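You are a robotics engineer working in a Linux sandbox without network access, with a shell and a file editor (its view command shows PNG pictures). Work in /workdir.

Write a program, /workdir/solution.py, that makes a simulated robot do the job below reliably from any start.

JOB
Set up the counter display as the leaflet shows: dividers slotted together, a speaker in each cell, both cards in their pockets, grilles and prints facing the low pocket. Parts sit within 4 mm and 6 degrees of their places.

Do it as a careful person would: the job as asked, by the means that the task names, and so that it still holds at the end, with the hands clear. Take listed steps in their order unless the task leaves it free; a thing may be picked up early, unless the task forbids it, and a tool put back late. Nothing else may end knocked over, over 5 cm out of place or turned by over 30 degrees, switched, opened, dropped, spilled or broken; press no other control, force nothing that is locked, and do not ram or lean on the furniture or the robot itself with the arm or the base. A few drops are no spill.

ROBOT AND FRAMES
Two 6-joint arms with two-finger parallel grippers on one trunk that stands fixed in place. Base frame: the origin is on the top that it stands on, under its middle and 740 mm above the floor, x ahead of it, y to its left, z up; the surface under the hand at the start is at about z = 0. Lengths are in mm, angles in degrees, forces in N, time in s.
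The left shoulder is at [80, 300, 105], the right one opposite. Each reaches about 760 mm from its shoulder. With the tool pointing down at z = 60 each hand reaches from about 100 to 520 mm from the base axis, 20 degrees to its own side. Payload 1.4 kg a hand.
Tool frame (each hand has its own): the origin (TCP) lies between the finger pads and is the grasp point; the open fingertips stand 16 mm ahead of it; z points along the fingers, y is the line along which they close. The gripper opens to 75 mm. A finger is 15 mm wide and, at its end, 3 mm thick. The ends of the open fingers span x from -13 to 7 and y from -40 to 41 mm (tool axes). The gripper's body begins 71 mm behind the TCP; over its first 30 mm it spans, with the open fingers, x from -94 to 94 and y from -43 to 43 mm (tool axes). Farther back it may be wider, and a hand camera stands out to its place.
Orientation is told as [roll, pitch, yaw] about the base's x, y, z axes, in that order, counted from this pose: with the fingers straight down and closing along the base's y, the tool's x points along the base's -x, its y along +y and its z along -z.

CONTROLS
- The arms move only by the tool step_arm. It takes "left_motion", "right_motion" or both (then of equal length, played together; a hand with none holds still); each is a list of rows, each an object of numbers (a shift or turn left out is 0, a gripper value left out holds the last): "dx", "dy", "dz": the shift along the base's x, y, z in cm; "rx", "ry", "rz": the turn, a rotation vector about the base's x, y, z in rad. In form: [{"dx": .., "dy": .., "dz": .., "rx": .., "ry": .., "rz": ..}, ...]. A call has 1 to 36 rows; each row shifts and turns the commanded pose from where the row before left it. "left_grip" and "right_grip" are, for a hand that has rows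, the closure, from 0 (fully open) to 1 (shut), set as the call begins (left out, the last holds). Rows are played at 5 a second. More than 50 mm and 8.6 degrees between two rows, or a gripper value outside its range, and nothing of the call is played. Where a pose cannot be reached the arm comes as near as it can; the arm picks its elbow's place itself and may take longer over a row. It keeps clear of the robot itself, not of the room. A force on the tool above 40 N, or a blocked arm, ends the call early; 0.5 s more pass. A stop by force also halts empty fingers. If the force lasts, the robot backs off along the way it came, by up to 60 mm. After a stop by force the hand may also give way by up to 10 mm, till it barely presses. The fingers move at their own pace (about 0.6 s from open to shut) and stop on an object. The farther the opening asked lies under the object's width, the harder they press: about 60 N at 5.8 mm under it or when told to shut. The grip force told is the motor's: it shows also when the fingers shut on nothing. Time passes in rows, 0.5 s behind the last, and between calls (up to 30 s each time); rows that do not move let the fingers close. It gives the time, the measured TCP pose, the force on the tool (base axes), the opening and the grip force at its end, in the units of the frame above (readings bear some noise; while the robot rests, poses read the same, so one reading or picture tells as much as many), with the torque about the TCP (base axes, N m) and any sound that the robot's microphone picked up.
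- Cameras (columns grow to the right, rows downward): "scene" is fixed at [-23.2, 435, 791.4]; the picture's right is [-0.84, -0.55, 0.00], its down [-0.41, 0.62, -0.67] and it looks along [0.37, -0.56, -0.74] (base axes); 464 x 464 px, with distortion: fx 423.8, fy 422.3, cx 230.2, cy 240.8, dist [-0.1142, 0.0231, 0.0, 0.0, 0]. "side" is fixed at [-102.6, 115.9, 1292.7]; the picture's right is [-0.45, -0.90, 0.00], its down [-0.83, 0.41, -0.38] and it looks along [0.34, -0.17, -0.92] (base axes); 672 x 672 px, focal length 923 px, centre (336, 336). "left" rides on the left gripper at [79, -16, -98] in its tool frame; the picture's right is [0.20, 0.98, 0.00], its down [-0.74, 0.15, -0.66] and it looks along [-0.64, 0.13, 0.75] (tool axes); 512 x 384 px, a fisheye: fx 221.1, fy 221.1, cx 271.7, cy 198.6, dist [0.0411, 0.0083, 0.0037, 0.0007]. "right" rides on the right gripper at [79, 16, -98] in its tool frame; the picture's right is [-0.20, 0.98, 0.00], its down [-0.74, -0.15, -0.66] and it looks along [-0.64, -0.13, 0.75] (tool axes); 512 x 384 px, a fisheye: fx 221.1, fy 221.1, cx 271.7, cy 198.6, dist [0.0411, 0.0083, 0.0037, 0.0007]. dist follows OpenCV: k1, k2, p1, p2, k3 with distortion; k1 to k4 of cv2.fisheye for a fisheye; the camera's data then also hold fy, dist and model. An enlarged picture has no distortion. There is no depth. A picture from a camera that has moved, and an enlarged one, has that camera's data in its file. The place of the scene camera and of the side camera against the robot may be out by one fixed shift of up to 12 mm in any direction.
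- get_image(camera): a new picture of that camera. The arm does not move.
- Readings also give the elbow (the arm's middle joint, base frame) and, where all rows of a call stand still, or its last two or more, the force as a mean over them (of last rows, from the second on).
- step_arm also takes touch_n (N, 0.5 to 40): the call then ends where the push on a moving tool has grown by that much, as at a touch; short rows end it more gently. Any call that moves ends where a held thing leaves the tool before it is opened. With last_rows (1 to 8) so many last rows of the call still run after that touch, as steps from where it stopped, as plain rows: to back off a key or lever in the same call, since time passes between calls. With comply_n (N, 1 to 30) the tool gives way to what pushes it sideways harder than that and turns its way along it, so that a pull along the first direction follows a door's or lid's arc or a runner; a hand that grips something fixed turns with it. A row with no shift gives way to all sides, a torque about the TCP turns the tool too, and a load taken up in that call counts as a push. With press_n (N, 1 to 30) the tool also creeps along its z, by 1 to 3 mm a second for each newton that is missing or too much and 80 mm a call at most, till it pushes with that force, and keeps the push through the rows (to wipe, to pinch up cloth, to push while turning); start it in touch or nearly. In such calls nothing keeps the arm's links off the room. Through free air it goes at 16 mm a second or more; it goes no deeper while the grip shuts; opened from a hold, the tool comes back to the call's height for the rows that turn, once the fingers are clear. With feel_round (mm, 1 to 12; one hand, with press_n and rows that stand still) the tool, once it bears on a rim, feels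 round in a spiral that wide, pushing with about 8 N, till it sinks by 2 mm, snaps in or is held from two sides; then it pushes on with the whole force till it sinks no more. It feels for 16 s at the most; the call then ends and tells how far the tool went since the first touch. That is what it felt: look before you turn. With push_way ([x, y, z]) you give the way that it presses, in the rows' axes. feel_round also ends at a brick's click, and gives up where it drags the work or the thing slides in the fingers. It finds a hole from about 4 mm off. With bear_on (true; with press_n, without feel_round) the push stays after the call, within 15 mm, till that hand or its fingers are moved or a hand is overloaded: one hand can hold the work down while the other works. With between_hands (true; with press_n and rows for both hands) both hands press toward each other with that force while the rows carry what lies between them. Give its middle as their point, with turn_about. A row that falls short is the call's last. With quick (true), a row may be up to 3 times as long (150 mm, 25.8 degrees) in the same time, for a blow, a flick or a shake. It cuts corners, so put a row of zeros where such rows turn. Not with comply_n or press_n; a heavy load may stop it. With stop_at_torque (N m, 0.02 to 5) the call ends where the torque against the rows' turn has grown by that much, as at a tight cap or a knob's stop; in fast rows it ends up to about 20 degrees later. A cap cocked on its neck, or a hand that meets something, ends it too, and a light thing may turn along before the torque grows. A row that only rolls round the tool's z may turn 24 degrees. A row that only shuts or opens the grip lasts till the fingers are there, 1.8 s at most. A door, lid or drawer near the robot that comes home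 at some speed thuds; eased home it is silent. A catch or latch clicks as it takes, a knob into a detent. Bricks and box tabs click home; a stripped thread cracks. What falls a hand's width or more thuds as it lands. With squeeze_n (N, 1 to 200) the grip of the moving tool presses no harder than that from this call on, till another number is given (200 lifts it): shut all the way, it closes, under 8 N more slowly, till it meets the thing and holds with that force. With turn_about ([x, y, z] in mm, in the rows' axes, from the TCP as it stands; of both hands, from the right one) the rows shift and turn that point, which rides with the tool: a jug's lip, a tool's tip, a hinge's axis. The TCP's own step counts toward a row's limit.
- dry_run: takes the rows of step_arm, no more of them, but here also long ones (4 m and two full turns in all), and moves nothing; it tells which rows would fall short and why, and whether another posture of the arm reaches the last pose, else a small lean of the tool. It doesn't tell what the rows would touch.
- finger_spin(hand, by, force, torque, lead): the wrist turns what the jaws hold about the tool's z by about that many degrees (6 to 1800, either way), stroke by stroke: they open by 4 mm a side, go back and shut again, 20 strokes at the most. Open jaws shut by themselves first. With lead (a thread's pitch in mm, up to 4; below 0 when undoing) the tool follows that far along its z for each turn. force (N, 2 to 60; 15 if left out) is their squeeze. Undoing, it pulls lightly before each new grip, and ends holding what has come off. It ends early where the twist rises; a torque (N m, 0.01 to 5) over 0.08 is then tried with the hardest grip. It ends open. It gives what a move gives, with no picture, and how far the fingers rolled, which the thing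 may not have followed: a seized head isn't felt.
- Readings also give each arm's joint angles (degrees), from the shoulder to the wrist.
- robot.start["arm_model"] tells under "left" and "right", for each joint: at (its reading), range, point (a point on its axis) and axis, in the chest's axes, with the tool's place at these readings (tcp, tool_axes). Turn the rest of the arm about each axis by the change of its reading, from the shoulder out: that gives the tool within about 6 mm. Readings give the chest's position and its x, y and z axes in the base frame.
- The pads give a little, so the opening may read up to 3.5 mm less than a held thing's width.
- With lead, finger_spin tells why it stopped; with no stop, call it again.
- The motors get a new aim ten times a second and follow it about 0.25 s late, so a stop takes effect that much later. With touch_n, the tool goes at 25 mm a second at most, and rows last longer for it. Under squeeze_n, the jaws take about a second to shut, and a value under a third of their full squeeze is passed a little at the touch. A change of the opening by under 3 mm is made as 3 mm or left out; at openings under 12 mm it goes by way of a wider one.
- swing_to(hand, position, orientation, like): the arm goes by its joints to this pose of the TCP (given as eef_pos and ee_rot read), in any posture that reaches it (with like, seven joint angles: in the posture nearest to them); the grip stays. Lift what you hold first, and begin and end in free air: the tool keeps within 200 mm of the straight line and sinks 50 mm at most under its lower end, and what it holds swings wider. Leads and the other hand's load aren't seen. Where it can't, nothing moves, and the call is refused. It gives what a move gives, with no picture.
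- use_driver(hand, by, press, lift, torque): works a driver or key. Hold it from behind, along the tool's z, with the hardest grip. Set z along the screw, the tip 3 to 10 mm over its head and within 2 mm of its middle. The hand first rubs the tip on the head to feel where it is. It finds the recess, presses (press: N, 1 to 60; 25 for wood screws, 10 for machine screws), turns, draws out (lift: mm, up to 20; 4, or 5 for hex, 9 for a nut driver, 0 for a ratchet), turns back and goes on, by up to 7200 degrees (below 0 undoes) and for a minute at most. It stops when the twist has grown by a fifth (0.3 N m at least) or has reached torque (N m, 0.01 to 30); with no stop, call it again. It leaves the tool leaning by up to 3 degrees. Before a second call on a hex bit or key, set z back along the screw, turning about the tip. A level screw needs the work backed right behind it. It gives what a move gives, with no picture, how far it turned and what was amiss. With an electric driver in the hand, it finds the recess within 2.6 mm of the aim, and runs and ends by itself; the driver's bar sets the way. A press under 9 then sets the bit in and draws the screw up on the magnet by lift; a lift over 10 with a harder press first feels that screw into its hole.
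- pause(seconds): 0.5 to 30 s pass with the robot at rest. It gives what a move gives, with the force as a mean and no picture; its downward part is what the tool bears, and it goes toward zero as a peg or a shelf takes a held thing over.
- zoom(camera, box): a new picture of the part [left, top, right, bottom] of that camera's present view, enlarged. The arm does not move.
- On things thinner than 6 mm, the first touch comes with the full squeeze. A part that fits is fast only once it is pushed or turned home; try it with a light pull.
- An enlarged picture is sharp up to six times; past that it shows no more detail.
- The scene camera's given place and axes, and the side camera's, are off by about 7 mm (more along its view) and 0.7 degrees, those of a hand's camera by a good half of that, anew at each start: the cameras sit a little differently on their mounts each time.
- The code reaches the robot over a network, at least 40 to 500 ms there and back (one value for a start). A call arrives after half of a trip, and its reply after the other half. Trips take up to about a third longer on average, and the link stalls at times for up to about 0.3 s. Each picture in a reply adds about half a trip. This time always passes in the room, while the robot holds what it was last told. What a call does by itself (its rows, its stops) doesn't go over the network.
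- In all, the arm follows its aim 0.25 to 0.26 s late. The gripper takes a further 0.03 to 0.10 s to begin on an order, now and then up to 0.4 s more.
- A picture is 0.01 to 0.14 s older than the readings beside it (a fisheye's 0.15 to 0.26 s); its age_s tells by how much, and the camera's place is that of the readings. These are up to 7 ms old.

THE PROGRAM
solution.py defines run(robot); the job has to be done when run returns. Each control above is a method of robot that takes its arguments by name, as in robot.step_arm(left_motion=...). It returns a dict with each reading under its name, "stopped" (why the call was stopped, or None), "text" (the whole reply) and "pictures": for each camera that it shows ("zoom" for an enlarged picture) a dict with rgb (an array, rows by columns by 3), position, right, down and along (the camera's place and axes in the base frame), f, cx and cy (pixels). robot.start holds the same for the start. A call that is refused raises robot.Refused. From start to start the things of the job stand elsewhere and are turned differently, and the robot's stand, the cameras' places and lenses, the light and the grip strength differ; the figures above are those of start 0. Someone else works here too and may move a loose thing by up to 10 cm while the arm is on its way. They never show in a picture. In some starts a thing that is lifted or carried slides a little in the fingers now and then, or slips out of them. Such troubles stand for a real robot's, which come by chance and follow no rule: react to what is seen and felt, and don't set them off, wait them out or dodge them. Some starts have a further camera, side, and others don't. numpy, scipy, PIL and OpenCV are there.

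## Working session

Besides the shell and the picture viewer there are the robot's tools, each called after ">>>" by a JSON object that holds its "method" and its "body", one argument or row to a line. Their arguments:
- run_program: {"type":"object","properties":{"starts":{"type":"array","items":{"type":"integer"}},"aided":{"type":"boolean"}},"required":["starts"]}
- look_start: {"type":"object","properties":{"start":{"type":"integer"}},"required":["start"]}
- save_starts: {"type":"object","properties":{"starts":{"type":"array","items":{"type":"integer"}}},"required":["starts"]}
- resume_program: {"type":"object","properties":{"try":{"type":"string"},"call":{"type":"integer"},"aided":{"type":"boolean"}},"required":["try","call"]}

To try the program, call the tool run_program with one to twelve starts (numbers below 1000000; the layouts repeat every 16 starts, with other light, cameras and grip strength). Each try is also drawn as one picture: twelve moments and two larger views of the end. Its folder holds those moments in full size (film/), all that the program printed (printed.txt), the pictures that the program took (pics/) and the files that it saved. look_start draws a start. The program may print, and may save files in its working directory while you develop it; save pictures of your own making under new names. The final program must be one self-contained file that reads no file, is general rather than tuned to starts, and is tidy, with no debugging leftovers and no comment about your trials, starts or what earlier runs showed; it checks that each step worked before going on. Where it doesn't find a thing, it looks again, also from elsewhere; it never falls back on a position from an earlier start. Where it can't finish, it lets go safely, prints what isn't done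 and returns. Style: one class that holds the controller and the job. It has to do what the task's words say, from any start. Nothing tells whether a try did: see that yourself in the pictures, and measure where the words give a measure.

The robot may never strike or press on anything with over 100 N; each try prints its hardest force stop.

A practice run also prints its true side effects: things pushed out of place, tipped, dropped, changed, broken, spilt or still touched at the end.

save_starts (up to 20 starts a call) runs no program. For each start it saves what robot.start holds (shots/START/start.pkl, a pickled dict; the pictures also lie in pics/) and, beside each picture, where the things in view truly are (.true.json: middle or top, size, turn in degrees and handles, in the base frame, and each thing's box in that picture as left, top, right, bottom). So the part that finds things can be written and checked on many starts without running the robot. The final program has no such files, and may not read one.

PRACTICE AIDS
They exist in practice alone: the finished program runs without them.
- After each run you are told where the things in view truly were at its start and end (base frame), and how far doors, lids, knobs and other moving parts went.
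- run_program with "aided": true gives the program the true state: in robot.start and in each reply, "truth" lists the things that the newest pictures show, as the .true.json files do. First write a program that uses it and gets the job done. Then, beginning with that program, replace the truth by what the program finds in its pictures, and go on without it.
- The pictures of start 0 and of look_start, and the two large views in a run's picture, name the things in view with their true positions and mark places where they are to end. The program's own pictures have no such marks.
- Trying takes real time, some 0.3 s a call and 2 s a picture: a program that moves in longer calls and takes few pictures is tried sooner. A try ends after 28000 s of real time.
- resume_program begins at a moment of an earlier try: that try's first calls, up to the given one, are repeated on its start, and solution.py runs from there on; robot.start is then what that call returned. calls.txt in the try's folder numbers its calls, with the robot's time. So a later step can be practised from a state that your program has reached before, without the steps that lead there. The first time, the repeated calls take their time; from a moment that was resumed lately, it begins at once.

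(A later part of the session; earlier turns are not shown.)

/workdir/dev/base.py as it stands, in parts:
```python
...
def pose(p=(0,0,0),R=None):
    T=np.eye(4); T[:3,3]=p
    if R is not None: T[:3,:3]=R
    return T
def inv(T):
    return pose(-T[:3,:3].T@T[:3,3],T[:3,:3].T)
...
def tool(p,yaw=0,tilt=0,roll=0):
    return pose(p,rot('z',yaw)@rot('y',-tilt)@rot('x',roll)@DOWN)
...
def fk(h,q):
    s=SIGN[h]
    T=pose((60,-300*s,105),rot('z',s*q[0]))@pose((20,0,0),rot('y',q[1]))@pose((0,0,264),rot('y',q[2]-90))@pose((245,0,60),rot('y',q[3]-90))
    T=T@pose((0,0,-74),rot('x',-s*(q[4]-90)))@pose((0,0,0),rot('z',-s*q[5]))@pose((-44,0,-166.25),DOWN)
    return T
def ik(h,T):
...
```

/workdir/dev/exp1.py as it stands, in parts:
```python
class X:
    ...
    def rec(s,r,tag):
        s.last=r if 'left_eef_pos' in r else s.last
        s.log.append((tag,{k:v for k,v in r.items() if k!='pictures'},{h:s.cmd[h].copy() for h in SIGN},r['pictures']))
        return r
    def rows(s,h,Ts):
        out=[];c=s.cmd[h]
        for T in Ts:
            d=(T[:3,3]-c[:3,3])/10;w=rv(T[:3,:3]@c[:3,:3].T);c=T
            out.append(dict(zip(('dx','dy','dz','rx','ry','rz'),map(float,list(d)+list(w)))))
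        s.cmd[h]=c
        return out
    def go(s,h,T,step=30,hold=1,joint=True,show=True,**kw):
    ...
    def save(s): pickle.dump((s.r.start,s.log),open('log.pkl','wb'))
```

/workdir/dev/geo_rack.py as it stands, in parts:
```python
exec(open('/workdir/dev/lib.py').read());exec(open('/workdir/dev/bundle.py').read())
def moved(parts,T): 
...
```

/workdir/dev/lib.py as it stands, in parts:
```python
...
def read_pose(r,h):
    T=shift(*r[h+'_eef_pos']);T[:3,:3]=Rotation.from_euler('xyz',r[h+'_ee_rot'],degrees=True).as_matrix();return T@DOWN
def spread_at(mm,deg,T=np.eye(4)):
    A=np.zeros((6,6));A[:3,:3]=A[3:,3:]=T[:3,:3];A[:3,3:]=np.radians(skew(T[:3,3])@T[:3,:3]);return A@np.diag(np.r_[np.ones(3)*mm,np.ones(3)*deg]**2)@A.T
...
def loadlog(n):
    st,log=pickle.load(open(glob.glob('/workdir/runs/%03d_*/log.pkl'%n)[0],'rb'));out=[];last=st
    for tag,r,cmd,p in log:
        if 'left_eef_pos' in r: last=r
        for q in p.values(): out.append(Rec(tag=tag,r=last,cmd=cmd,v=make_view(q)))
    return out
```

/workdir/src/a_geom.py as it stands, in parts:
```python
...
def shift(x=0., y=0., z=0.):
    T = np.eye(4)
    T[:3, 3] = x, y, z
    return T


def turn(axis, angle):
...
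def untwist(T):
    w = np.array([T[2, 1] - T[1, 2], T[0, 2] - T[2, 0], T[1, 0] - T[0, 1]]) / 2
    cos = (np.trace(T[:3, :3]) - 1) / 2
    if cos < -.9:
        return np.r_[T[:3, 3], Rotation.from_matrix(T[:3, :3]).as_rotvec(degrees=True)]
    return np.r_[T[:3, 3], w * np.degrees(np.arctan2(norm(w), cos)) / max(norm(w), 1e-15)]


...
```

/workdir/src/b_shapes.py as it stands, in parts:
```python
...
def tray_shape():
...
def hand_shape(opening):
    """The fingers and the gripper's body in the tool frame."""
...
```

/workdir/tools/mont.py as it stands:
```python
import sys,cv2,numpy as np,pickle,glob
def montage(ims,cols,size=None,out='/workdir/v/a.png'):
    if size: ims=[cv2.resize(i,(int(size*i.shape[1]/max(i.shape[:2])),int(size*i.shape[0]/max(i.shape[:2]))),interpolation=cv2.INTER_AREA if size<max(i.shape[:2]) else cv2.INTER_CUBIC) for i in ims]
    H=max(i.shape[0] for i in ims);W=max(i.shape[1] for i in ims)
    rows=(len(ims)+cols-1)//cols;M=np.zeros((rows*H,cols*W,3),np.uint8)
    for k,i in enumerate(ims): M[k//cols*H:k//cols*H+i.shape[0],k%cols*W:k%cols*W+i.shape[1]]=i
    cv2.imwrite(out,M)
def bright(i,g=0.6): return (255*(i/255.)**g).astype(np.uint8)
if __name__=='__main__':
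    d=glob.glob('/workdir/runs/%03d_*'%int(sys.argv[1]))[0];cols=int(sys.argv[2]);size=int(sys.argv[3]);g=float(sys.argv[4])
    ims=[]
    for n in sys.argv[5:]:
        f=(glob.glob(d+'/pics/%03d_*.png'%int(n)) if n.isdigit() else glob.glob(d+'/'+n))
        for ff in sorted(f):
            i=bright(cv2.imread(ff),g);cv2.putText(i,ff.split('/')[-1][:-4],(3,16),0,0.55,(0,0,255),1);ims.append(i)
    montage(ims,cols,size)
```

>>> {"method": "run_program", "body": {
  "starts": [0]
}}

```text
start 0: the program ran to its end; ended at 281 s after 303 calls; force stops 0; side effects: none; picture: runs/007_start0/film.png
truly, at the start (base frame, mm): blue display tray middle [246.0, -109.0, 21.0], turned 6.0 degrees; long divider middle [365.0, -356.0, 21.0], turned -180.0 degrees; short divider middle [436.0, -292.0, 21.0], turned -180.0 degrees; short divider middle [294.0, -292.0, 21.0], turned -180.0 degrees; small red speaker middle [441.0, -190.0, 34.0], turned -144.0 degrees; small red speaker middle [449.0, -83.0, 34.0], turned -91.0 degrees; small yellow speaker middle [530.0, 142.0, 34.0], turned 10.0 degrees; small yellow speaker middle [451.0, 17.0, 34.0], turned -70.0 degrees; small blue speaker middle [192.0, 78.0, 34.0], turned -34.0 degrees; small blue speaker middle [342.0, 51.0, 34.0], turned -119.0 degrees; header card middle [365.0, -388.0, 74.0], turned -180.0 degrees; price card middle [300.0, -324.0, 24.0], turned -180.0 degrees; circuit board middle [375.0, -495.0, 22.0], turned -93.0 degrees; leaflet middle [629.0, -142.0, 133.0], turned -91.0 degrees; battery pack middle [245.0, -500.0, 8.0], turned -86.0 degrees; white battery clip middle [305.0, -535.0, 7.0], turned -90.0 degrees
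truly, at the end (base frame, mm): blue display tray middle [246.0, -109.0, 21.0], turned 6.0 degrees; long divider middle [365.0, -356.0, 21.0], turned -180.0 degrees; short divider middle [436.0, -292.0, 21.0], turned -180.0 degrees; short divider middle [294.0, -292.0, 21.0], turned -180.0 degrees; small red speaker middle [441.0, -190.0, 34.0], turned -144.0 degrees; small red speaker middle [449.0, -83.0, 34.0], turned -91.0 degrees; small yellow speaker middle [530.0, 142.0, 34.0], turned 10.0 degrees; small yellow speaker middle [451.0, 17.0, 34.0], turned -70.0 degrees; small blue speaker middle [192.0, 78.0, 34.0], turned -34.0 degrees; small blue speaker middle [342.0, 51.0, 34.0], turned -119.0 degrees; header card middle [365.0, -388.0, 74.0], turned -180.0 degrees; price card middle [300.0, -324.0, 24.0], turned -180.0 degrees; red wireless module middle [305.0, -468.0, 5.0], turned -90.0 degrees; battery pack middle [245.0, -500.0, 8.0], turned -86.0 degrees; white battery clip middle [305.0, -535.0, 7.0], turned -90.0 degrees; circuit board middle [375.0, -495.0, 22.0], turned -93.0 degrees
.05 -3.18  5.04  0.21 -0.08] F [0.8, 0.8, 1.5]  ['right hand out of reach, approached as far as the arm can']
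268.2 r cmd [ 210. -260.    5.] err [ 1.3 -0.9 23.9] [-0.16 -0.23 -0.1 ] dq [-0.18 -2.67 -3.94  6.42  0.21 -0.08] F [-0.3, 1.5, 2.3]  ['right hand out of reach, approached as far as the arm can']
269.3 r cmd [ 210. -260.    0.] err [ 1.3 -0.9 28.9] [-0.16 -0.23 -0.1 ] dq [-0.18 -3.35 -4.69  7.85  0.21 -0.08] F [0.2, 1.2, 2.0]  ['right hand out of reach, approached as far as the arm can']
270.3 r cmd [ 210. -260.   -5.] err [ 1.2 -0.9 33.9] [-0.16 -0.23 -0.2 ] dq [-0.2  -4.08 -5.4   9.3   0.21  0.  ] F [-0.3, 1.2, 0.6]  ['right hand out of reach, approached as far as the arm can']
271.4 r cmd [ 210. -260.  -10.] err [ 1.2 -0.9 38.8] [-0.16 -0.23 -0.2 ] dq [-0.2  -4.82 -6.1  10.74  0.21  0.  ] F [-0.2, 0.6, 1.6]  ['right hand out of reach, approached as far as the arm can']
273.6 r cmd [ 210. -260.   50.] err [-0.9 -1.8 34.5] [-0.4   0.54  0.  ] dq [-0.22 -1.45 -6.86  8.92  0.26 -0.22] F [-0.1, -0.3, -1.9]  
277.3 r cmd [ 210. -260.  -20.] err [ 2.9 -0.5 46.2] [-0.14 -0.33 -0.  ] dq [-0.15 -5.86 -7.29 12.86  0.22 -0.15] F [0.7, -0.1, 1.9]  ['right hand out of reach, approached as far as the arm can']
clock: 277.3
left_eef_pos: [396.6, 295.9, 115.2]
left_ee_rot: [-0.5, 0.9, 0.0]
left_wrist_force: [1.0, -0.6, 0.6]
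left_torque: [0.0, 0.0, 0.02]
left_grip_width: 75.0
left_grasp_force: 0.0
left_joint angles: [0.4, 25.2, 0.0, 76.1, 79.6, 89.5, 0.4]
left_elbow: [192.1, 299.1, 343.9]
right_eef_pos: [212.9, -260.5, 26.2]
right_ee_rot: [-0.2, -0.3, 10.0]
right_wrist_force: [0.7, -0.1, 1.9]
right_torque: [-0.01, 0.01, 0.01]
right_grip_width: 0.0
right_grasp_force: 46.4
right_joint angles: [13.7, -11.4, 0.0, 137.8, 53.3, 90.2, 3.7]
right_elbow: [29.1, -308.0, 364.0]
right hand out of reach, approached as far as the arm can: row 14 (row 14: the arm would meet the robot's body; short by 5.0 mm and 0.0 degrees)
right joints allow a turn about the tool's z of: [120.0, 0.0]
chest position: [0.2, -0.1, 105.0]
chest axes: [[1.0, 0.0, 0.0], [0.0, 1.0, 0.0], [0.0, 0.0, 1.0]]
278.5 r cmd [ 212.9 -260.5   26.2] err [ 0.  -0.4  0. ] [-0.  -0.  -0.1] dq [-0.13 -0.02  0.02  0.01 -0.   -0.03] F [-0.2, 0.3, 0.9]  
279.8 r cmd [ 212.9 -260.5   26.2] err [-0.1 -0.2  0. ] [0. 0. 0.] dq [-0.05 -0.03  0.03  0.01 -0.   -0.05] F [-0.5, 0.4, 2.1]  
281.2 r cmd [ 212.9 -260.5   56.2] err [-3.  -1.1 -4.3] [-0.24  0.77  0.  ] dq [-0.06  0.37  0.88 -0.45  0.05 -0.06] F [-0.3, 0.5, -1.6]
```

```bash
cd /workdir; head -30 runs/007_start0/printed.txt | cut -c1-170; cat > dev/an4.py <<'EOF'
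exec(open('/workdir/dev/lib.py').read())
import matplotlib;matplotlib.use('Agg');import matplotlib.pyplot as plt
W=shift(246,-109,0)@turn('z',6);S=tray_shape();H=hand_shape(75);out=[];h='right';prev=None
for o in loadlog(7):
    if 'fine' in o.tag:
        v=o.v;Tr=read_pose(o.r,h);X=inv(v.pose)@Tr
        f=fit([v],S,inv(v.pose)@W if prev is None else inv(v.pose)@prev,spread_at(*((12,2.5) if prev is None else (1.5,.4)),inv(W)@Tr),[(H,X)])
        prev=v.pose@f.pose;C=W@inv(f.pose)
        out.append((int(o.tag[-1]),ik(h,o.cmd[h]),ik(h,Tr),ik(h,C@X),f.share))
pickle.dump(out,open('v/fine.pkl','wb'))
J=np.array([o[0] for o in out]);C,R,T=(np.array([o[k] for o in out]) for k in(1,2,3));print(min(o[4] for o in out))
fig,ax=plt.subplots(6,1,figsize=(16,12))
for j in range(6):
    ax[j].plot(C[:,j]-C[0,j],'k.-',R[:,j]-C[0,j],'b.-',T[:,j]-T[0,j]+R[0,j]-C[0,j],'r.-');ax[j].grid()
plt.tight_layout();plt.savefig('v/a.png',dpi=90)
EOF
python3 dev/an4.py
```

```text
4.6 r cmd [300. -50.  75.] err [-2.1 -2.5  2.1] [ 0.06  0.08 -0.3 ] dq [-0.11 -0.79  0.69  0.11 -0.1   0.19] F [-2.9, -3.0, -1.4]  
[46.6  26.91 82.58 70.51 90.   -3.4 ]
0.5 246.6 37.9 0.0
0.8 247.8 15.0 0.1
0.9 248.9 7.9 0.1
0.95 250.1 3.9 0.1
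1 251.7 0.0 46.1
0.92 253.2 6.0 0.0
1 254.4 0.0 46.1
0.88 255.7 10.0 0.1
0.9 256.9 7.9 0.1
259.3 r cmd [ 250. -240.   75.] err [ 1.1 -0.5  0.2] [-0.53  0.11  0.7 ] dq [ 0.27  0.44 -0.41  0.22  0.48 -0.43] F [2.9, 0.7, 1.2]  
261.6 r cmd [ 210. -260.   40.] err [ 1.3 -1.1  1.1] [-0.35  0.24 -0.2 ] dq [-0.21  0.49 -0.58  0.41  0.28 -0.01] F [1.6, 2.1, 1.8]  
262.8 r cmd [ 210. -260.   30.] err [ 1.5 -0.7  2.3] [-0.13 -0.43 -0.1 ] dq [-0.13 -0.33 -0.39  0.33  0.23 -0.03] F [-1.1, 0.3, 1.6]  
264.1 r cmd [ 210. -260.   25.] err [ 1.5 -0.9  4. ] [-0.15 -0.33 -0.1 ] dq [-0.19 -0.41 -0.72  0.85  0.22 -0.09] F [-0.4, -0.1, 1.1]  
265.1 r cmd [ 210. -260.   20.] err [ 1.4 -0.9  9. ] [-0.15 -0.33 -0.1 ] dq [-0.19 -0.97 -1.53  2.21  0.22 -0.09] F [-0.9, 0.6, 1.6]  ['right hand out of reach, approache
266.1 r cmd [ 210. -260.   15.] err [ 1.4 -0.9 14. ] [-0.15 -0.33 -0.1 ] dq [-0.19 -1.53 -2.34  3.59  0.22 -0.09] F [0.2, 1.6, 1.2]  ['right hand out of reach, approached
267.2 r cmd [ 210. -260.   10.] err [ 1.3 -0.9 19. ] [-0.16 -0.23 -0.1 ] dq [-0.18 -2.05 -3.18  5.04  0.21 -0.08] F [0.8, 0.8, 1.5]  ['right hand out of reach, approached
268.2 r cmd [ 210. -260.    5.] err [ 1.3 -0.9 23.9] [-0.16 -0.23 -0.1 ] dq [-0.18 -2.67 -3.94  6.42  0.21 -0.08] F [-0.3, 1.5, 2.3]  ['right hand out of reach, approache
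269.3 r cmd [ 210. -260.    0.] err [ 1.3 -0.9 28.9] [-0.16 -0.23 -0.1 ] dq [-0.18 -3.35 -4.69  7.85  0.21 -0.08] F [0.2, 1.2, 2.0]  ['right hand out of reach, approached
270.3 r cmd [ 210. -260.   -5.] err [ 1.2 -0.9 33.9] [-0.16 -0.23 -0.2 ] dq [-0.2  -4.08 -5.4   9.3   0.21  0.  ] F [-0.3, 1.2, 0.6]  ['right hand out of reach, approache
271.4 r cmd [ 210. -260.  -10.] err [ 1.2 -0.9 38.8] [-0.16 -0.23 -0.2 ] dq [-0.2  -4.82 -6.1  10.74  0.21  0.  ] F [-0.2, 0.6, 1.6]  ['right hand out of reach, approache
273.6 r cmd [ 210. -260.   50.] err [-0.9 -1.8 34.5] [-0.4   0.54  0.  ] dq [-0.22 -1.45 -6.86  8.92  0.26 -0.22] F [-0.1, -0.3, -1.9]  
277.3 r cmd [ 210. -260.  -20.] err [ 2.9 -0.5 46.2] [-0.14 -0.33 -0.  ] dq [-0.15 -5.86 -7.29 12.86  0.22 -0.15] F [0.7, -0.1, 1.9]  ['right hand out of reach, approache
clock: 277.3
left_eef_pos: [396.6, 295.9, 115.2]
left_ee_rot: [-0.5, 0.9, 0.0]
left_wrist_force: [1.0, -0.6, 0.6]
left_torque: [0.0, 0.0, 0.02]
left_grip_width: 75.0Traceback (most recent call last):
  File "/workdir/dev/an4.py", line 2, in <module>
    import matplotlib;matplotlib.use('Agg');import matplotlib.pyplot as plt
    ^^^^^^^^^^^^^^^^^
ModuleNotFoundError: No module named 'matplotlib'
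```

View /workdir/v/a.png

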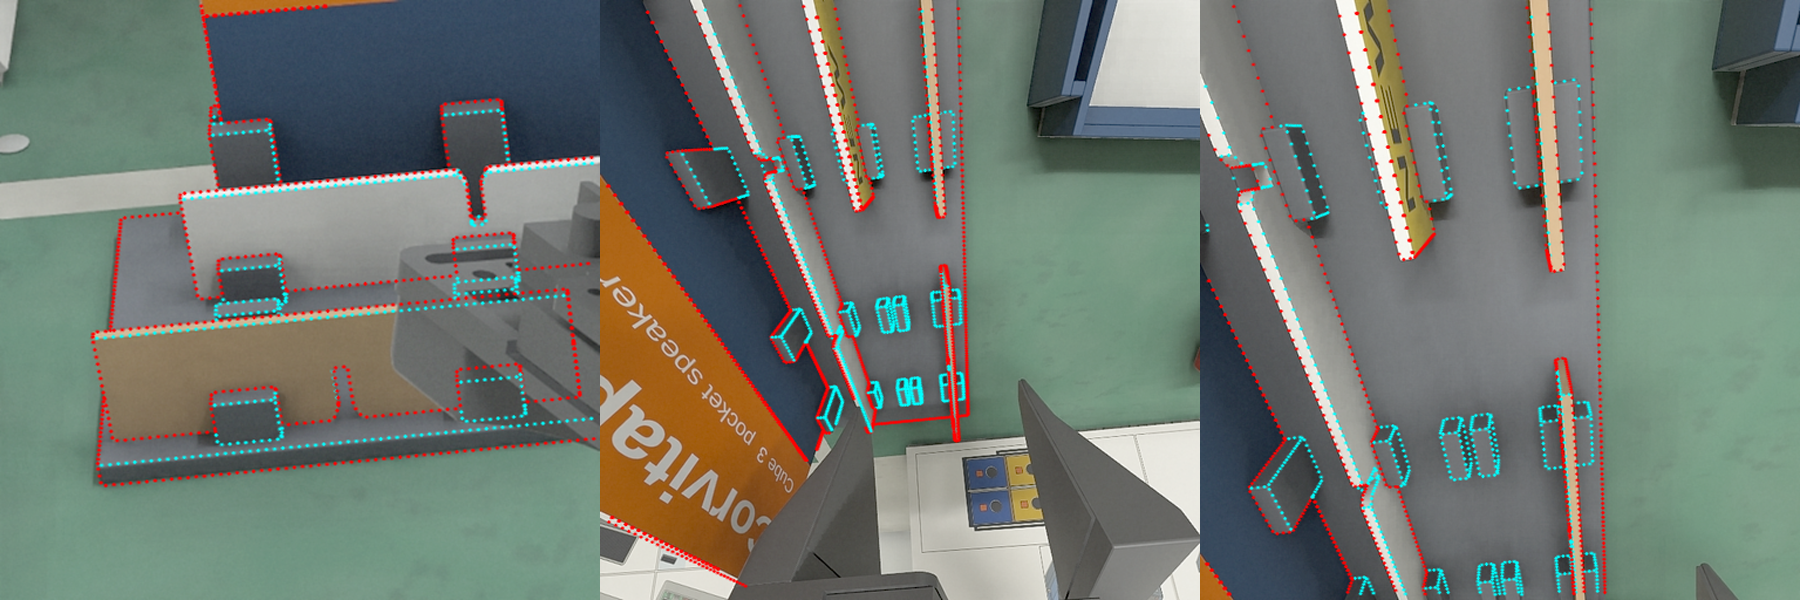

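```bash
cd /workdir; cat >> dev/lib.py <<'EOF'
def plots(panels,W=1500,H=170,out='/workdir/v/a.png'):
    ims=[]
    for P in panels:
        im=np.full((H,W,3),255,np.uint8);lo=min(np.min(y) for y in P);hi=max(np.max(y) for y in P)+1e-6
        st=10**np.floor(np.log10((hi-lo)/2));st*=5 if (hi-lo)/st>12 else 1
        Y=lambda y:(H-8-(np.asarray(y)-lo)/(hi-lo)*(H-16))
        for g in np.arange(np.ceil(lo/st)*st,hi,st): cv2.line(im,(0,int(Y(g))),(W,int(Y(g))),(215,215,215));cv2.putText(im,'%g'%round(g,4),(0,int(Y(g))),0,.4,(0,0,0))
        for y,c in zip(P,[(0,0,0),(255,0,0),(0,0,255),(0,160,0),(200,0,200)]):
            p=np.c_[np.linspace(35,W-5,len(y)),Y(y)].astype(np.int32);cv2.polylines(im,[p],False,c,1,cv2.LINE_AA)
            for a in p: cv2.circle(im,tuple(int(b) for b in a),2,c,-1)
        im[-1]=0;ims.append(im)
    cv2.imwrite(out,np.vstack(ims))
EOF
python3 - <<'EOF'
s=open('/workdir/dev/an4.py').read()
s=s.replace("import matplotlib;matplotlib.use('Agg');import matplotlib.pyplot as plt\n","").split("fig,ax=")[0]+"plots([[C[:,j]-C[0,j],R[:,j]-C[0,j],T[:,j]-T[0,j]+R[0,j]-C[0,j]] for j in range(6)],H=200)\n"
open('/workdir/dev/an4.py','w').write(s)
EOF
python3 dev/an4.py
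```

```text
0.8883248730964467
```

View /workdir/v/a.png

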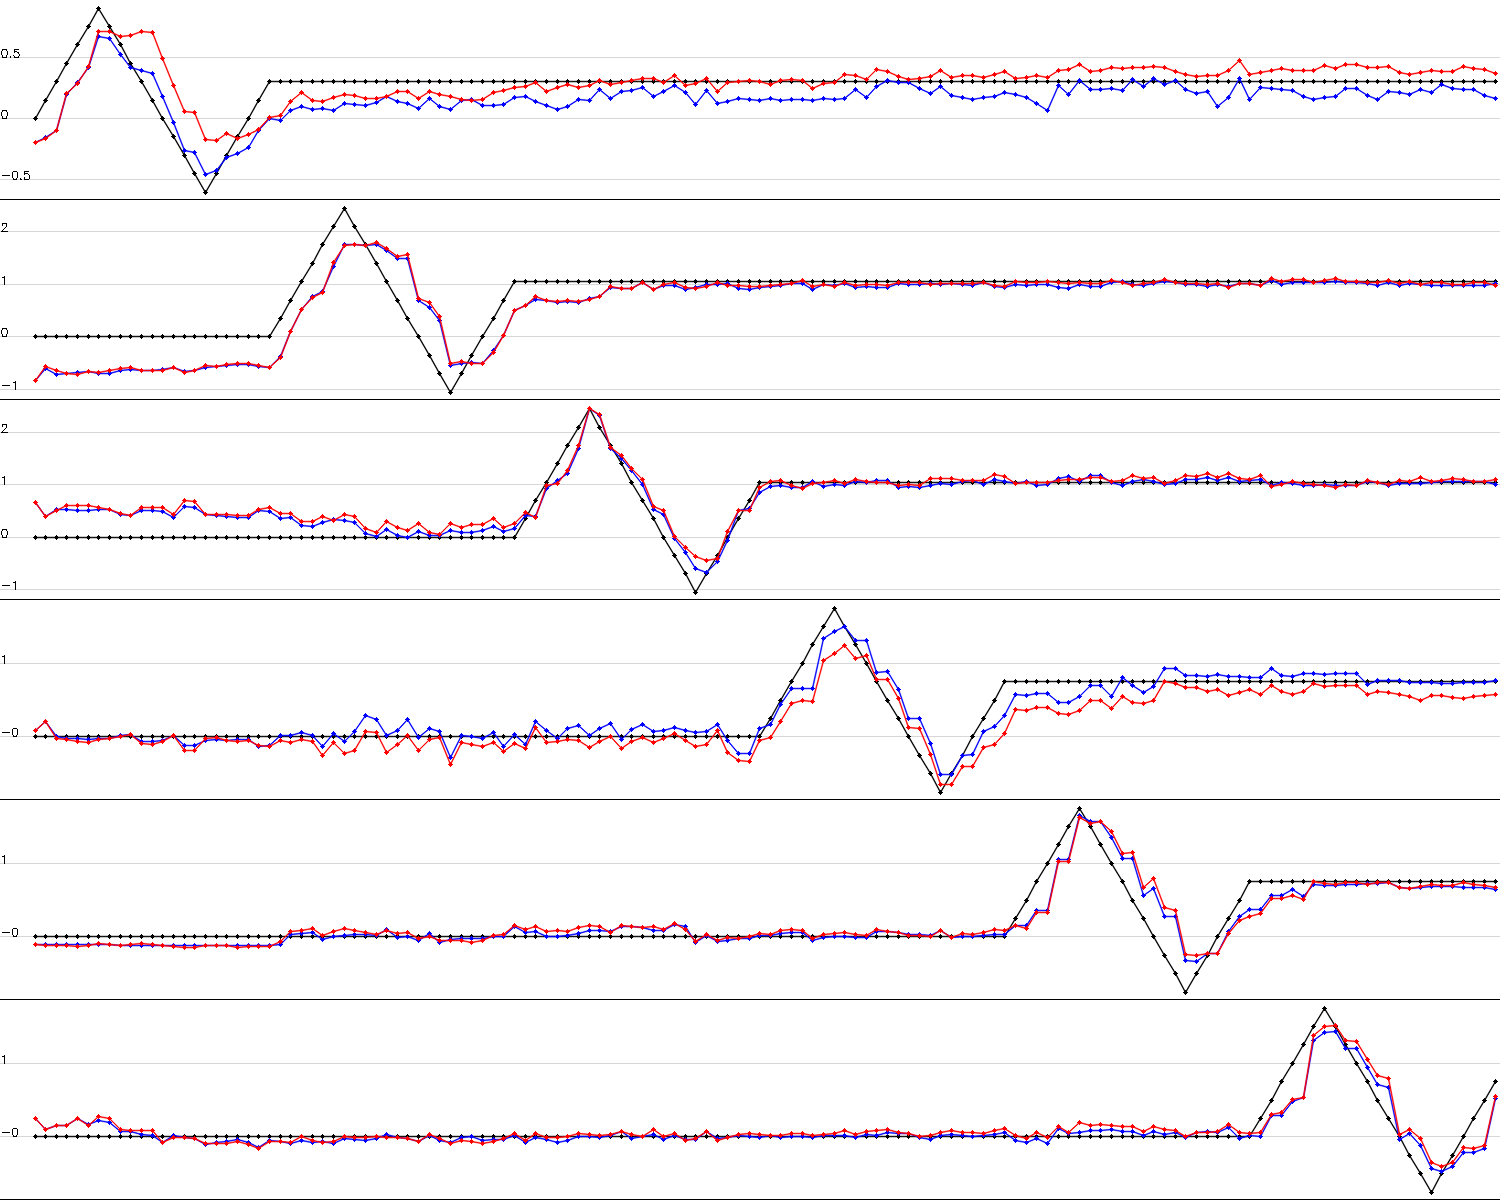

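```bash
cd /workdir; cat > dev/run4.py <<'EOF'
def run(robot):
    x=X(robot);h='right';rng=np.random.default_rng(0)
    def play(qs,tag,**kw): return x.rec(robot.step_arm(right_motion=x.rows(h,[fk(h,q) for q in qs]),**kw),tag)
    try:
        x.go(h,tool((330,-250,200),10,20),show=False)
        T=tool((300,-50,95),50,0);x.go(h,T,hold=0);q0=ik(h,T);q=q0.copy()
        for k in range(10): x.rec(robot.pause(seconds=1),'A')
        for k in range(15): play([q],'A')
        for k in range(5): play([q]*20,'A')
        for k in range(60): q=q+.05*(1 if k<30 else -1);play([q],'B')
        for k in range(25):
            t=q0+rng.uniform(-1,1,6);play([t+(-1)**i*(1.6*(1-i/24))*np.array([.4,1,1,.7,.7,.7]) for i in range(24)]+[t],'C')
        for k in range(25):
            t=q0+rng.uniform(-1,1,6);play([t-2.5]*2+[t-2.5*(1-(i+1)/12) for i in range(12)],'D')
        for k in range(25):
            t=q0+rng.uniform(-1,1,6);play([t-2.5]*3+[t],'E')
        for k in range(25):
            t=q0+rng.uniform(-1,1,6);play([t+(-1)**(i//2)*(1.3*(1-(i//2)/16))*np.array([.4,1,1,.7,.7,.7]) for i in range(32)]+[t],'F')
    finally: x.save()
EOF
cat dev/base.py dev/exp1.py dev/run4.py > solution.py
```

```text
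(no output)
```

>>> {"method": "run_program", "body": {
  "starts": [0]
}}

```text
start 0: the program crashed; ended at 126 s after 93 calls; force stops 0; side effects: none; picture: runs/008_start0/film.png
truly, at the start (base frame, mm): blue display tray middle [246.0, -109.0, 21.0], turned 6.0 degrees; long divider middle [365.0, -356.0, 21.0], turned -180.0 degrees; short divider middle [436.0, -292.0, 21.0], turned -180.0 degrees; short divider middle [294.0, -292.0, 21.0], turned -180.0 degrees; small red speaker middle [441.0, -190.0, 34.0], turned -144.0 degrees; small red speaker middle [449.0, -83.0, 34.0], turned -91.0 degrees; small yellow speaker middle [530.0, 142.0, 34.0], turned 10.0 degrees; small yellow speaker middle [451.0, 17.0, 34.0], turned -70.0 degrees; small blue speaker middle [192.0, 78.0, 34.0], turned -34.0 degrees; small blue speaker middle [342.0, 51.0, 34.0], turned -119.0 degrees; header card middle [365.0, -388.0, 74.0], turned -180.0 degrees; price card middle [300.0, -324.0, 24.0], turned -180.0 degrees; circuit board middle [375.0, -495.0, 22.0], turned -93.0 degrees; leaflet middle [629.0, -142.0, 133.0], turned -91.0 degrees; battery pack middle [245.0, -500.0, 8.0], turned -86.0 degrees; white battery clip middle [305.0, -535.0, 7.0], turned -90.0 degrees
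truly, at the end (base frame, mm): blue display tray middle [246.0, -109.0, 21.0], turned 6.0 degrees; long divider middle [365.0, -356.0, 21.0], turned -180.0 degrees; short divider middle [436.0, -292.0, 21.0], turned -180.0 degrees; short divider middle [294.0, -292.0, 21.0], turned -180.0 degrees; small red speaker middle [441.0, -190.0, 34.0], turned -144.0 degrees; small red speaker middle [449.0, -83.0, 34.0], turned -91.0 degrees; small yellow speaker middle [530.0, 142.0, 34.0], turned 10.0 degrees; small yellow speaker middle [451.0, 17.0, 34.0], turned -70.0 degrees; small blue speaker middle [192.0, 78.0, 34.0], turned -34.0 degrees; small blue speaker middle [342.0, 51.0, 34.0], turned -119.0 degrees; header card middle [365.0, -388.0, 74.0], turned -180.0 degrees; price card middle [300.0, -324.0, 24.0], turned -180.0 degrees; leaflet middle [629.0, -142.0, 133.0], turned -91.0 degrees; torn driver middle [180.0, 580.0, 13.0], turned -90.0 degrees; leaflet middle [499.0, 720.0, 133.0], turned -90.0 degrees
4.3 r cmd [300. -50.  95.] err [-0.5 -1.5  2.1] [ 0.09 -0.21 -0.4 ] dq [-0.11 -0.56  0.3   0.05  0.09  0.29] F [1.3, 1.0, 0.4]  
Traceback (most recent call last):
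  File "solution.py", line 92, in run
    t=q0+rng.uniform(-1,1,6);play([t+(-1)**i*(1.6*(1-i/24))*np.array([.4,1,1,.7,.7,.7]) for i in range(24)]+[t],'C')
                             ~~~~^^^^^^^^^^^^^^^^^^^^^^^^^^^^^^^^^^^^^^^^^^^^^^^^^^^^^^^^^^^^^^^^^^^^^^^^^^^^^^^^^^^
  File "solution.py", line 83, in play
    def play(qs,tag,**kw): return x.rec(robot.step_arm(right_motion=x.rows(h,[fk(h,q) for q in qs]),**kw),tag)
                                        ~~~~~~~~~~~~~~^^^^^^^^^^^^^^^^^^^^^^^^^^^^^^^^^^^^^^^^^^^^^^^^^^^
Refused: row 2 steps farther than a row can; nothing moved
```

```bash
cd /workdir; cat > dev/an5.py <<'EOF'
exec(open('/workdir/dev/lib.py').read())
st,log=pickle.load(open(sorted(glob.glob('/workdir/runs/*/log.pkl'))[-1],'rb'));h='right'
log=[l for l in log if len(l[0])==1];tags=np.array([l[0] for l in log]);C=np.array([ik(h,l[2][h]) for l in log]);R=np.array([ik(h,read_pose(l[1],h)) for l in log])
for t in sorted(set(tags)): print(t,(R-C)[tags==t].mean(0),(R-C)[tags==t].std(0))
k=np.isin(tags,list(sys.argv[1]))
plots([[(C-C[0])[k,j],(R-C[0])[k,j]] for j in range(6)],H=170)
EOF
python3 dev/an5.py AB
```

```text
A [-0.06 -0.54  0.34  0.01 -0.01  0.28] [0.01 0.04 0.04 0.04 0.   0.04]
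B [-0.15  0.06 -0.08  0.12 -0.04 -0.06] [0.23 0.53 0.17 0.17 0.27 0.34]
```

View /workdir/v/a.png

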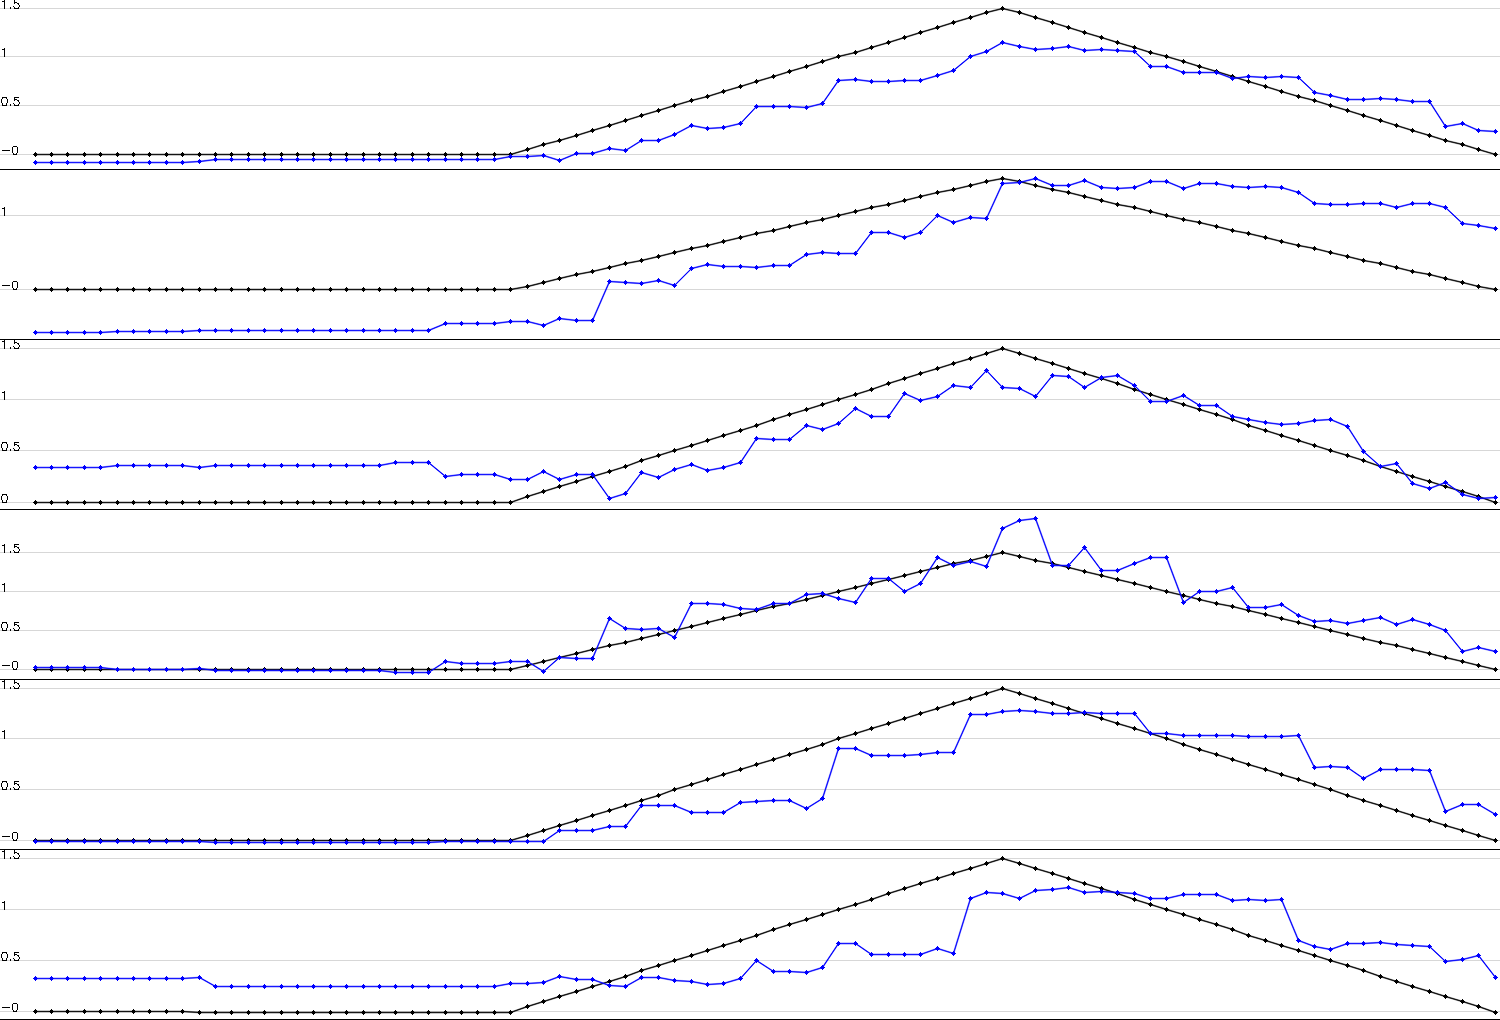

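```bash
cd /workdir; python3 - <<'EOF'
exec(open('/workdir/dev/lib.py').read())
L=[o for o in loadlog(7) if 'fine' in o.tag];h='right'
X=[inv(read_pose(o.r,h))@o.v.pose for o in L];E=np.array([untwist(read_pose(o.r,h)@np.eye(4)@inv(read_pose(o.r,h))@x@inv(X[0])) for o,x in zip(L,X)]);print('camera vs tool',E.std(0))
D=np.array([ik(h,read_pose(o.r,h))-np.array(o.r['right_joint angles'])[[0,1,3,4,5,6]] for o in L]);print('pose vs joints',D.mean(0),D.std(0))
D=np.array([ik(h,o.v.pose@inv(X[0]))-np.array(o.r['right_joint angles'])[[0,1,3,4,5,6]] for o in L]);print('cam vs joints',D.mean(0),D.std(0))
st,log=pickle.load(open('runs/007_start0/log.pkl','rb'));print({k:v for k,v in log[3][3]['zoom'].items() if k!='rgb'})
EOF
cat > dev/run4.py <<'EOF'
def run(robot):
    x=X(robot);h='right';rng=np.random.default_rng(0)
    def play(qs,tag,**kw): return x.rec(robot.step_arm(right_motion=x.rows(h,[fk(h,q) for q in qs]),**kw),tag)
    try:
        x.go(h,tool((330,-250,200),10,20),show=False)
        T=tool((300,-50,105),50,0);x.go(h,T,hold=0);q0=ik(h,T);q=q0.copy();a=np.array([.5,1,-1,.7,.7,.7]);b=np.array([1,1,-1,1,1,1])
        for k in range(20):
            t=q0+rng.uniform(-.5,.5,6);play([t+(-1)**i*(1.6*(1-i/24))*a for i in range(24)]+[t],'C')
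        for k in range(20):
            t=q0+rng.uniform(-.5,.5,6);play([t-2.5*b]*2+[t-2.5*b*(1-(i+1)/12) for i in range(12)],'D')
        for k in range(20):
            t=q0+rng.uniform(-.5,.5,6);play([t-2.5*b]*3+[t],'E')
        for k in range(20):
            t=q0+rng.uniform(-.5,.5,6);play([t+(-1)**(i//2)*(1.3*(1-(i//2)/16))*a for i in range(32)]+[t],'F')
        for k in range(20):
            t=q0+rng.uniform(-.5,.5,6);play([t+(-1)**i*.5*a for i in range(16)]+[t],'G')
        for k in range(20):
            t=q0+rng.uniform(-.5,.5,6);play([t-2.5*b]*2+[t-2.5*b*(1-(i+1)/4) for i in range(4)],'H')
    finally: x.save()
EOF
cat dev/base.py dev/exp1.py dev/run4.py > solution.py
```

```text
camera vs tool [0.17 0.14 0.16 0.03 0.03 0.03]
pose vs joints [ 0.   -0.    0.    0.    0.    0.01] [0.03 0.05 0.06 0.05 0.04 0.04]
cam vs joints [-0.02 -0.09  0.04  0.03 -0.01  0.03] [0.03 0.03 0.05 0.04 0.02 0.04]
{'position': array([ 235. , -101.1,  174.9]), 'right': array([-0.62,  0.79,  0.  ]), 'down': array([0.59, 0.46, 0.66]), 'along': array([ 0.52,  0.41, -0.75]), 'f': 237.5, 'cx': 284.0, 'cy': 360.7, 'age_s': 0.232}
```

>>> {"method": "run_program", "body": {
  "starts": [0]
}}

```text
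start 0: the program ran to its end; ended at 502 s after 122 calls; force stops 0; side effects: none; picture: runs/009_start0/film.png
truly, at the start (base frame, mm): blue display tray middle [246.0, -109.0, 21.0], turned 6.0 degrees; long divider middle [365.0, -356.0, 21.0], turned -180.0 degrees; short divider middle [436.0, -292.0, 21.0], turned -180.0 degrees; short divider middle [294.0, -292.0, 21.0], turned -180.0 degrees; small red speaker middle [441.0, -190.0, 34.0], turned -144.0 degrees; small red speaker middle [449.0, -83.0, 34.0], turned -91.0 degrees; small yellow speaker middle [530.0, 142.0, 34.0], turned 10.0 degrees; small yellow speaker middle [451.0, 17.0, 34.0], turned -70.0 degrees; small blue speaker middle [192.0, 78.0, 34.0], turned -34.0 degrees; small blue speaker middle [342.0, 51.0, 34.0], turned -119.0 degrees; header card middle [365.0, -388.0, 74.0], turned -180.0 degrees; price card middle [300.0, -324.0, 24.0], turned -180.0 degrees; circuit board middle [375.0, -495.0, 22.0], turned -93.0 degrees; leaflet middle [629.0, -142.0, 133.0], turned -91.0 degrees; battery pack middle [245.0, -500.0, 8.0], turned -86.0 degrees; white battery clip middle [305.0, -535.0, 7.0], turned -90.0 degrees
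truly, at the end (base frame, mm): blue display tray middle [246.0, -109.0, 21.0], turned 6.0 degrees; long divider middle [365.0, -356.0, 21.0], turned -180.0 degrees; short divider middle [436.0, -292.0, 21.0], turned -180.0 degrees; short divider middle [294.0, -292.0, 21.0], turned -180.0 degrees; small red speaker middle [441.0, -190.0, 34.0], turned -144.0 degrees; small red speaker middle [449.0, -83.0, 34.0], turned -91.0 degrees; small yellow speaker middle [530.0, 142.0, 34.0], turned 10.0 degrees; small yellow speaker middle [451.0, 17.0, 34.0], turned -70.0 degrees; small blue speaker middle [192.0, 78.0, 34.0], turned -34.0 degrees; small blue speaker middle [342.0, 51.0, 34.0], turned -119.0 degrees; header card middle [365.0, -388.0, 74.0], turned -180.0 degrees; price card middle [300.0, -324.0, 24.0], turned -180.0 degrees; leaflet middle [629.0, -142.0, 133.0], turned -91.0 degrees; torn driver middle [180.0, 580.0, 13.0], turned -90.0 degrees; leaflet middle [499.0, 720.0, 133.0], turned -90.0 degrees
4.2 r cmd [300. -50. 105.] err [-1.1 -2.   1.8] [ 0.08 -0.06 -0.4 ] dq [-0.13 -0.63  0.49  0.03 -0.01  0.27] F [-5.6, -6.6, -3.8]
```

```bash
cd /workdir; python3 dev/an5.py CDEFGH
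```

```text
C [0.05 0.12 0.   0.1  0.   0.03] [0.05 0.07 0.14 0.12 0.06 0.1 ]
D [ 0.02 -0.06  0.7  -0.84 -0.42 -0.26] [0.18 0.21 0.33 0.46 0.14 0.2 ]
E [ 0.38 -0.14  1.27 -1.72 -0.25  0.17] [0.09 0.11 0.19 0.16 0.11 0.12]
F [ 0.39  1.15  0.26 -1.36 -0.07  0.4 ] [0.15 0.22 0.35 0.15 0.07 0.17]
G [ 0.14  1.63 -0.62 -0.88 -0.16  0.17] [0.07 0.2  0.18 0.13 0.08 0.12]
H [-0.01  1.14 -0.57 -0.97 -0.63 -0.27] [0.11 0.18 0.23 0.18 0.14 0.13]
```

```bash
cd /workdir; cat > dev/an6.py <<'EOF'
exec(open('/workdir/dev/lib.py').read())
st,log=pickle.load(open(sorted(glob.glob('/workdir/runs/*/log.pkl'))[-1],'rb'));h='right'
log=[l for l in log if len(l[0])==1];E=np.array([np.r_[read_pose(l[1],h)[:3,3]-l[2][h][:3,3],untwist(read_pose(l[1],h)@inv(l[2][h]))[3:]] for l in log])
plots([[E[:,j]] for j in range(6)],H=130)
print(set(k for l in log for k in l[1])-set(st), [l[1]['stopped'] for l in log if l[1]['stopped']]);print(np.diff([l[1]['clock'] for l in log])[::10])
EOF
python3 dev/an6.py
```

```text
{"right joints allow a turn about the tool's z of"} []
[5.8 5.8 3.6 3.7 1.6 1.6 7.5 7.4 4.2 4.2 2.1 2.1]
```

View /workdir/v/a.png

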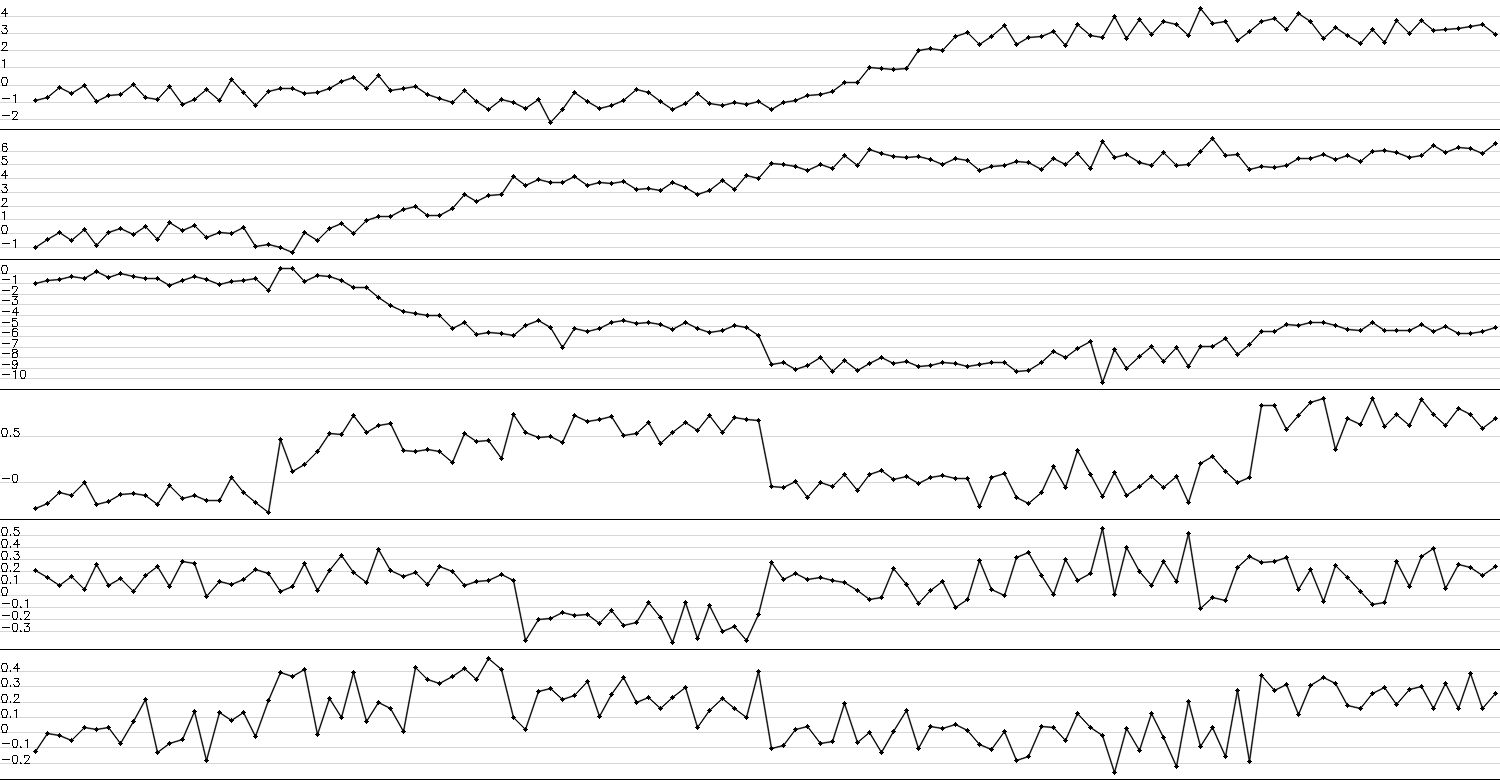

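```bash
cd /workdir; cat > dev/an7.py <<'EOF'
exec(open('/workdir/dev/lib.py').read())
st,log=pickle.load(open('/workdir/runs/009_start0/log.pkl','rb'));h='right'
c=log[1][2][h];log=[l for l in log if len(l[0])==1];E=np.array([read_pose(l[1],h)[:3,3]-l[2][h][:3,3] for l in log])
rng=np.random.default_rng(0);q0=ik(h,c);a=np.array([.5,1,-1,.7,.7,.7]);b=np.array([1,1,-1,1,1,1]);calls=[]
for m in range(6):
  for k in range(20):
    t=q0+rng.uniform(-.5,.5,6)
    calls.append([[t+(-1)**i*(1.6*(1-i/24))*a for i in range(24)]+[t],[t-2.5*b]*2+[t-2.5*b*(1-(i+1)/12) for i in range(12)],[t-2.5*b]*3+[t],[t+(-1)**(i//2)*(1.3*(1-(i//2)/16))*a for i in range(32)]+[t],[t+(-1)**i*.5*a for i in range(16)]+[t],[t-2.5*b]*2+[t-2.5*b*(1-(i+1)/4) for i in range(4)]][m])
P=np.array([c[:3,3]]+[fk(h,q)[:3,3] for qs in calls for q in qs]);D=np.diff(P,axis=0);ends=np.cumsum([len(q) for q in calls])-1
R=[np.cumsum(np.round(D/u)*u-D,0)[ends] for u in(.1,)]
plots([[E[:,j]]+[r[:,j] for r in R] for j in range(3)],H=200)
for k in range(6): print((E-R[0])[k*20:k*20+20].mean(0),(E-R[0])[k*20:k*20+20].std(0))
EOF
python3 dev/an7.py
```

```text
[-0.53 -0.3  -0.69] [0.4  0.47 0.36]
[-0.27 -1.36  1.17] [0.34 0.43 0.39]
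[-0.26 -1.79  2.43] [0.41 0.36 0.55]
[-0.29 -0.47 -1.07] [0.35 0.4  0.36]
[-0.33 -0.51 -1.11] [0.51 0.59 0.99]
[-0.05 -1.2   1.14] [0.42 0.26 0.3 ]
```

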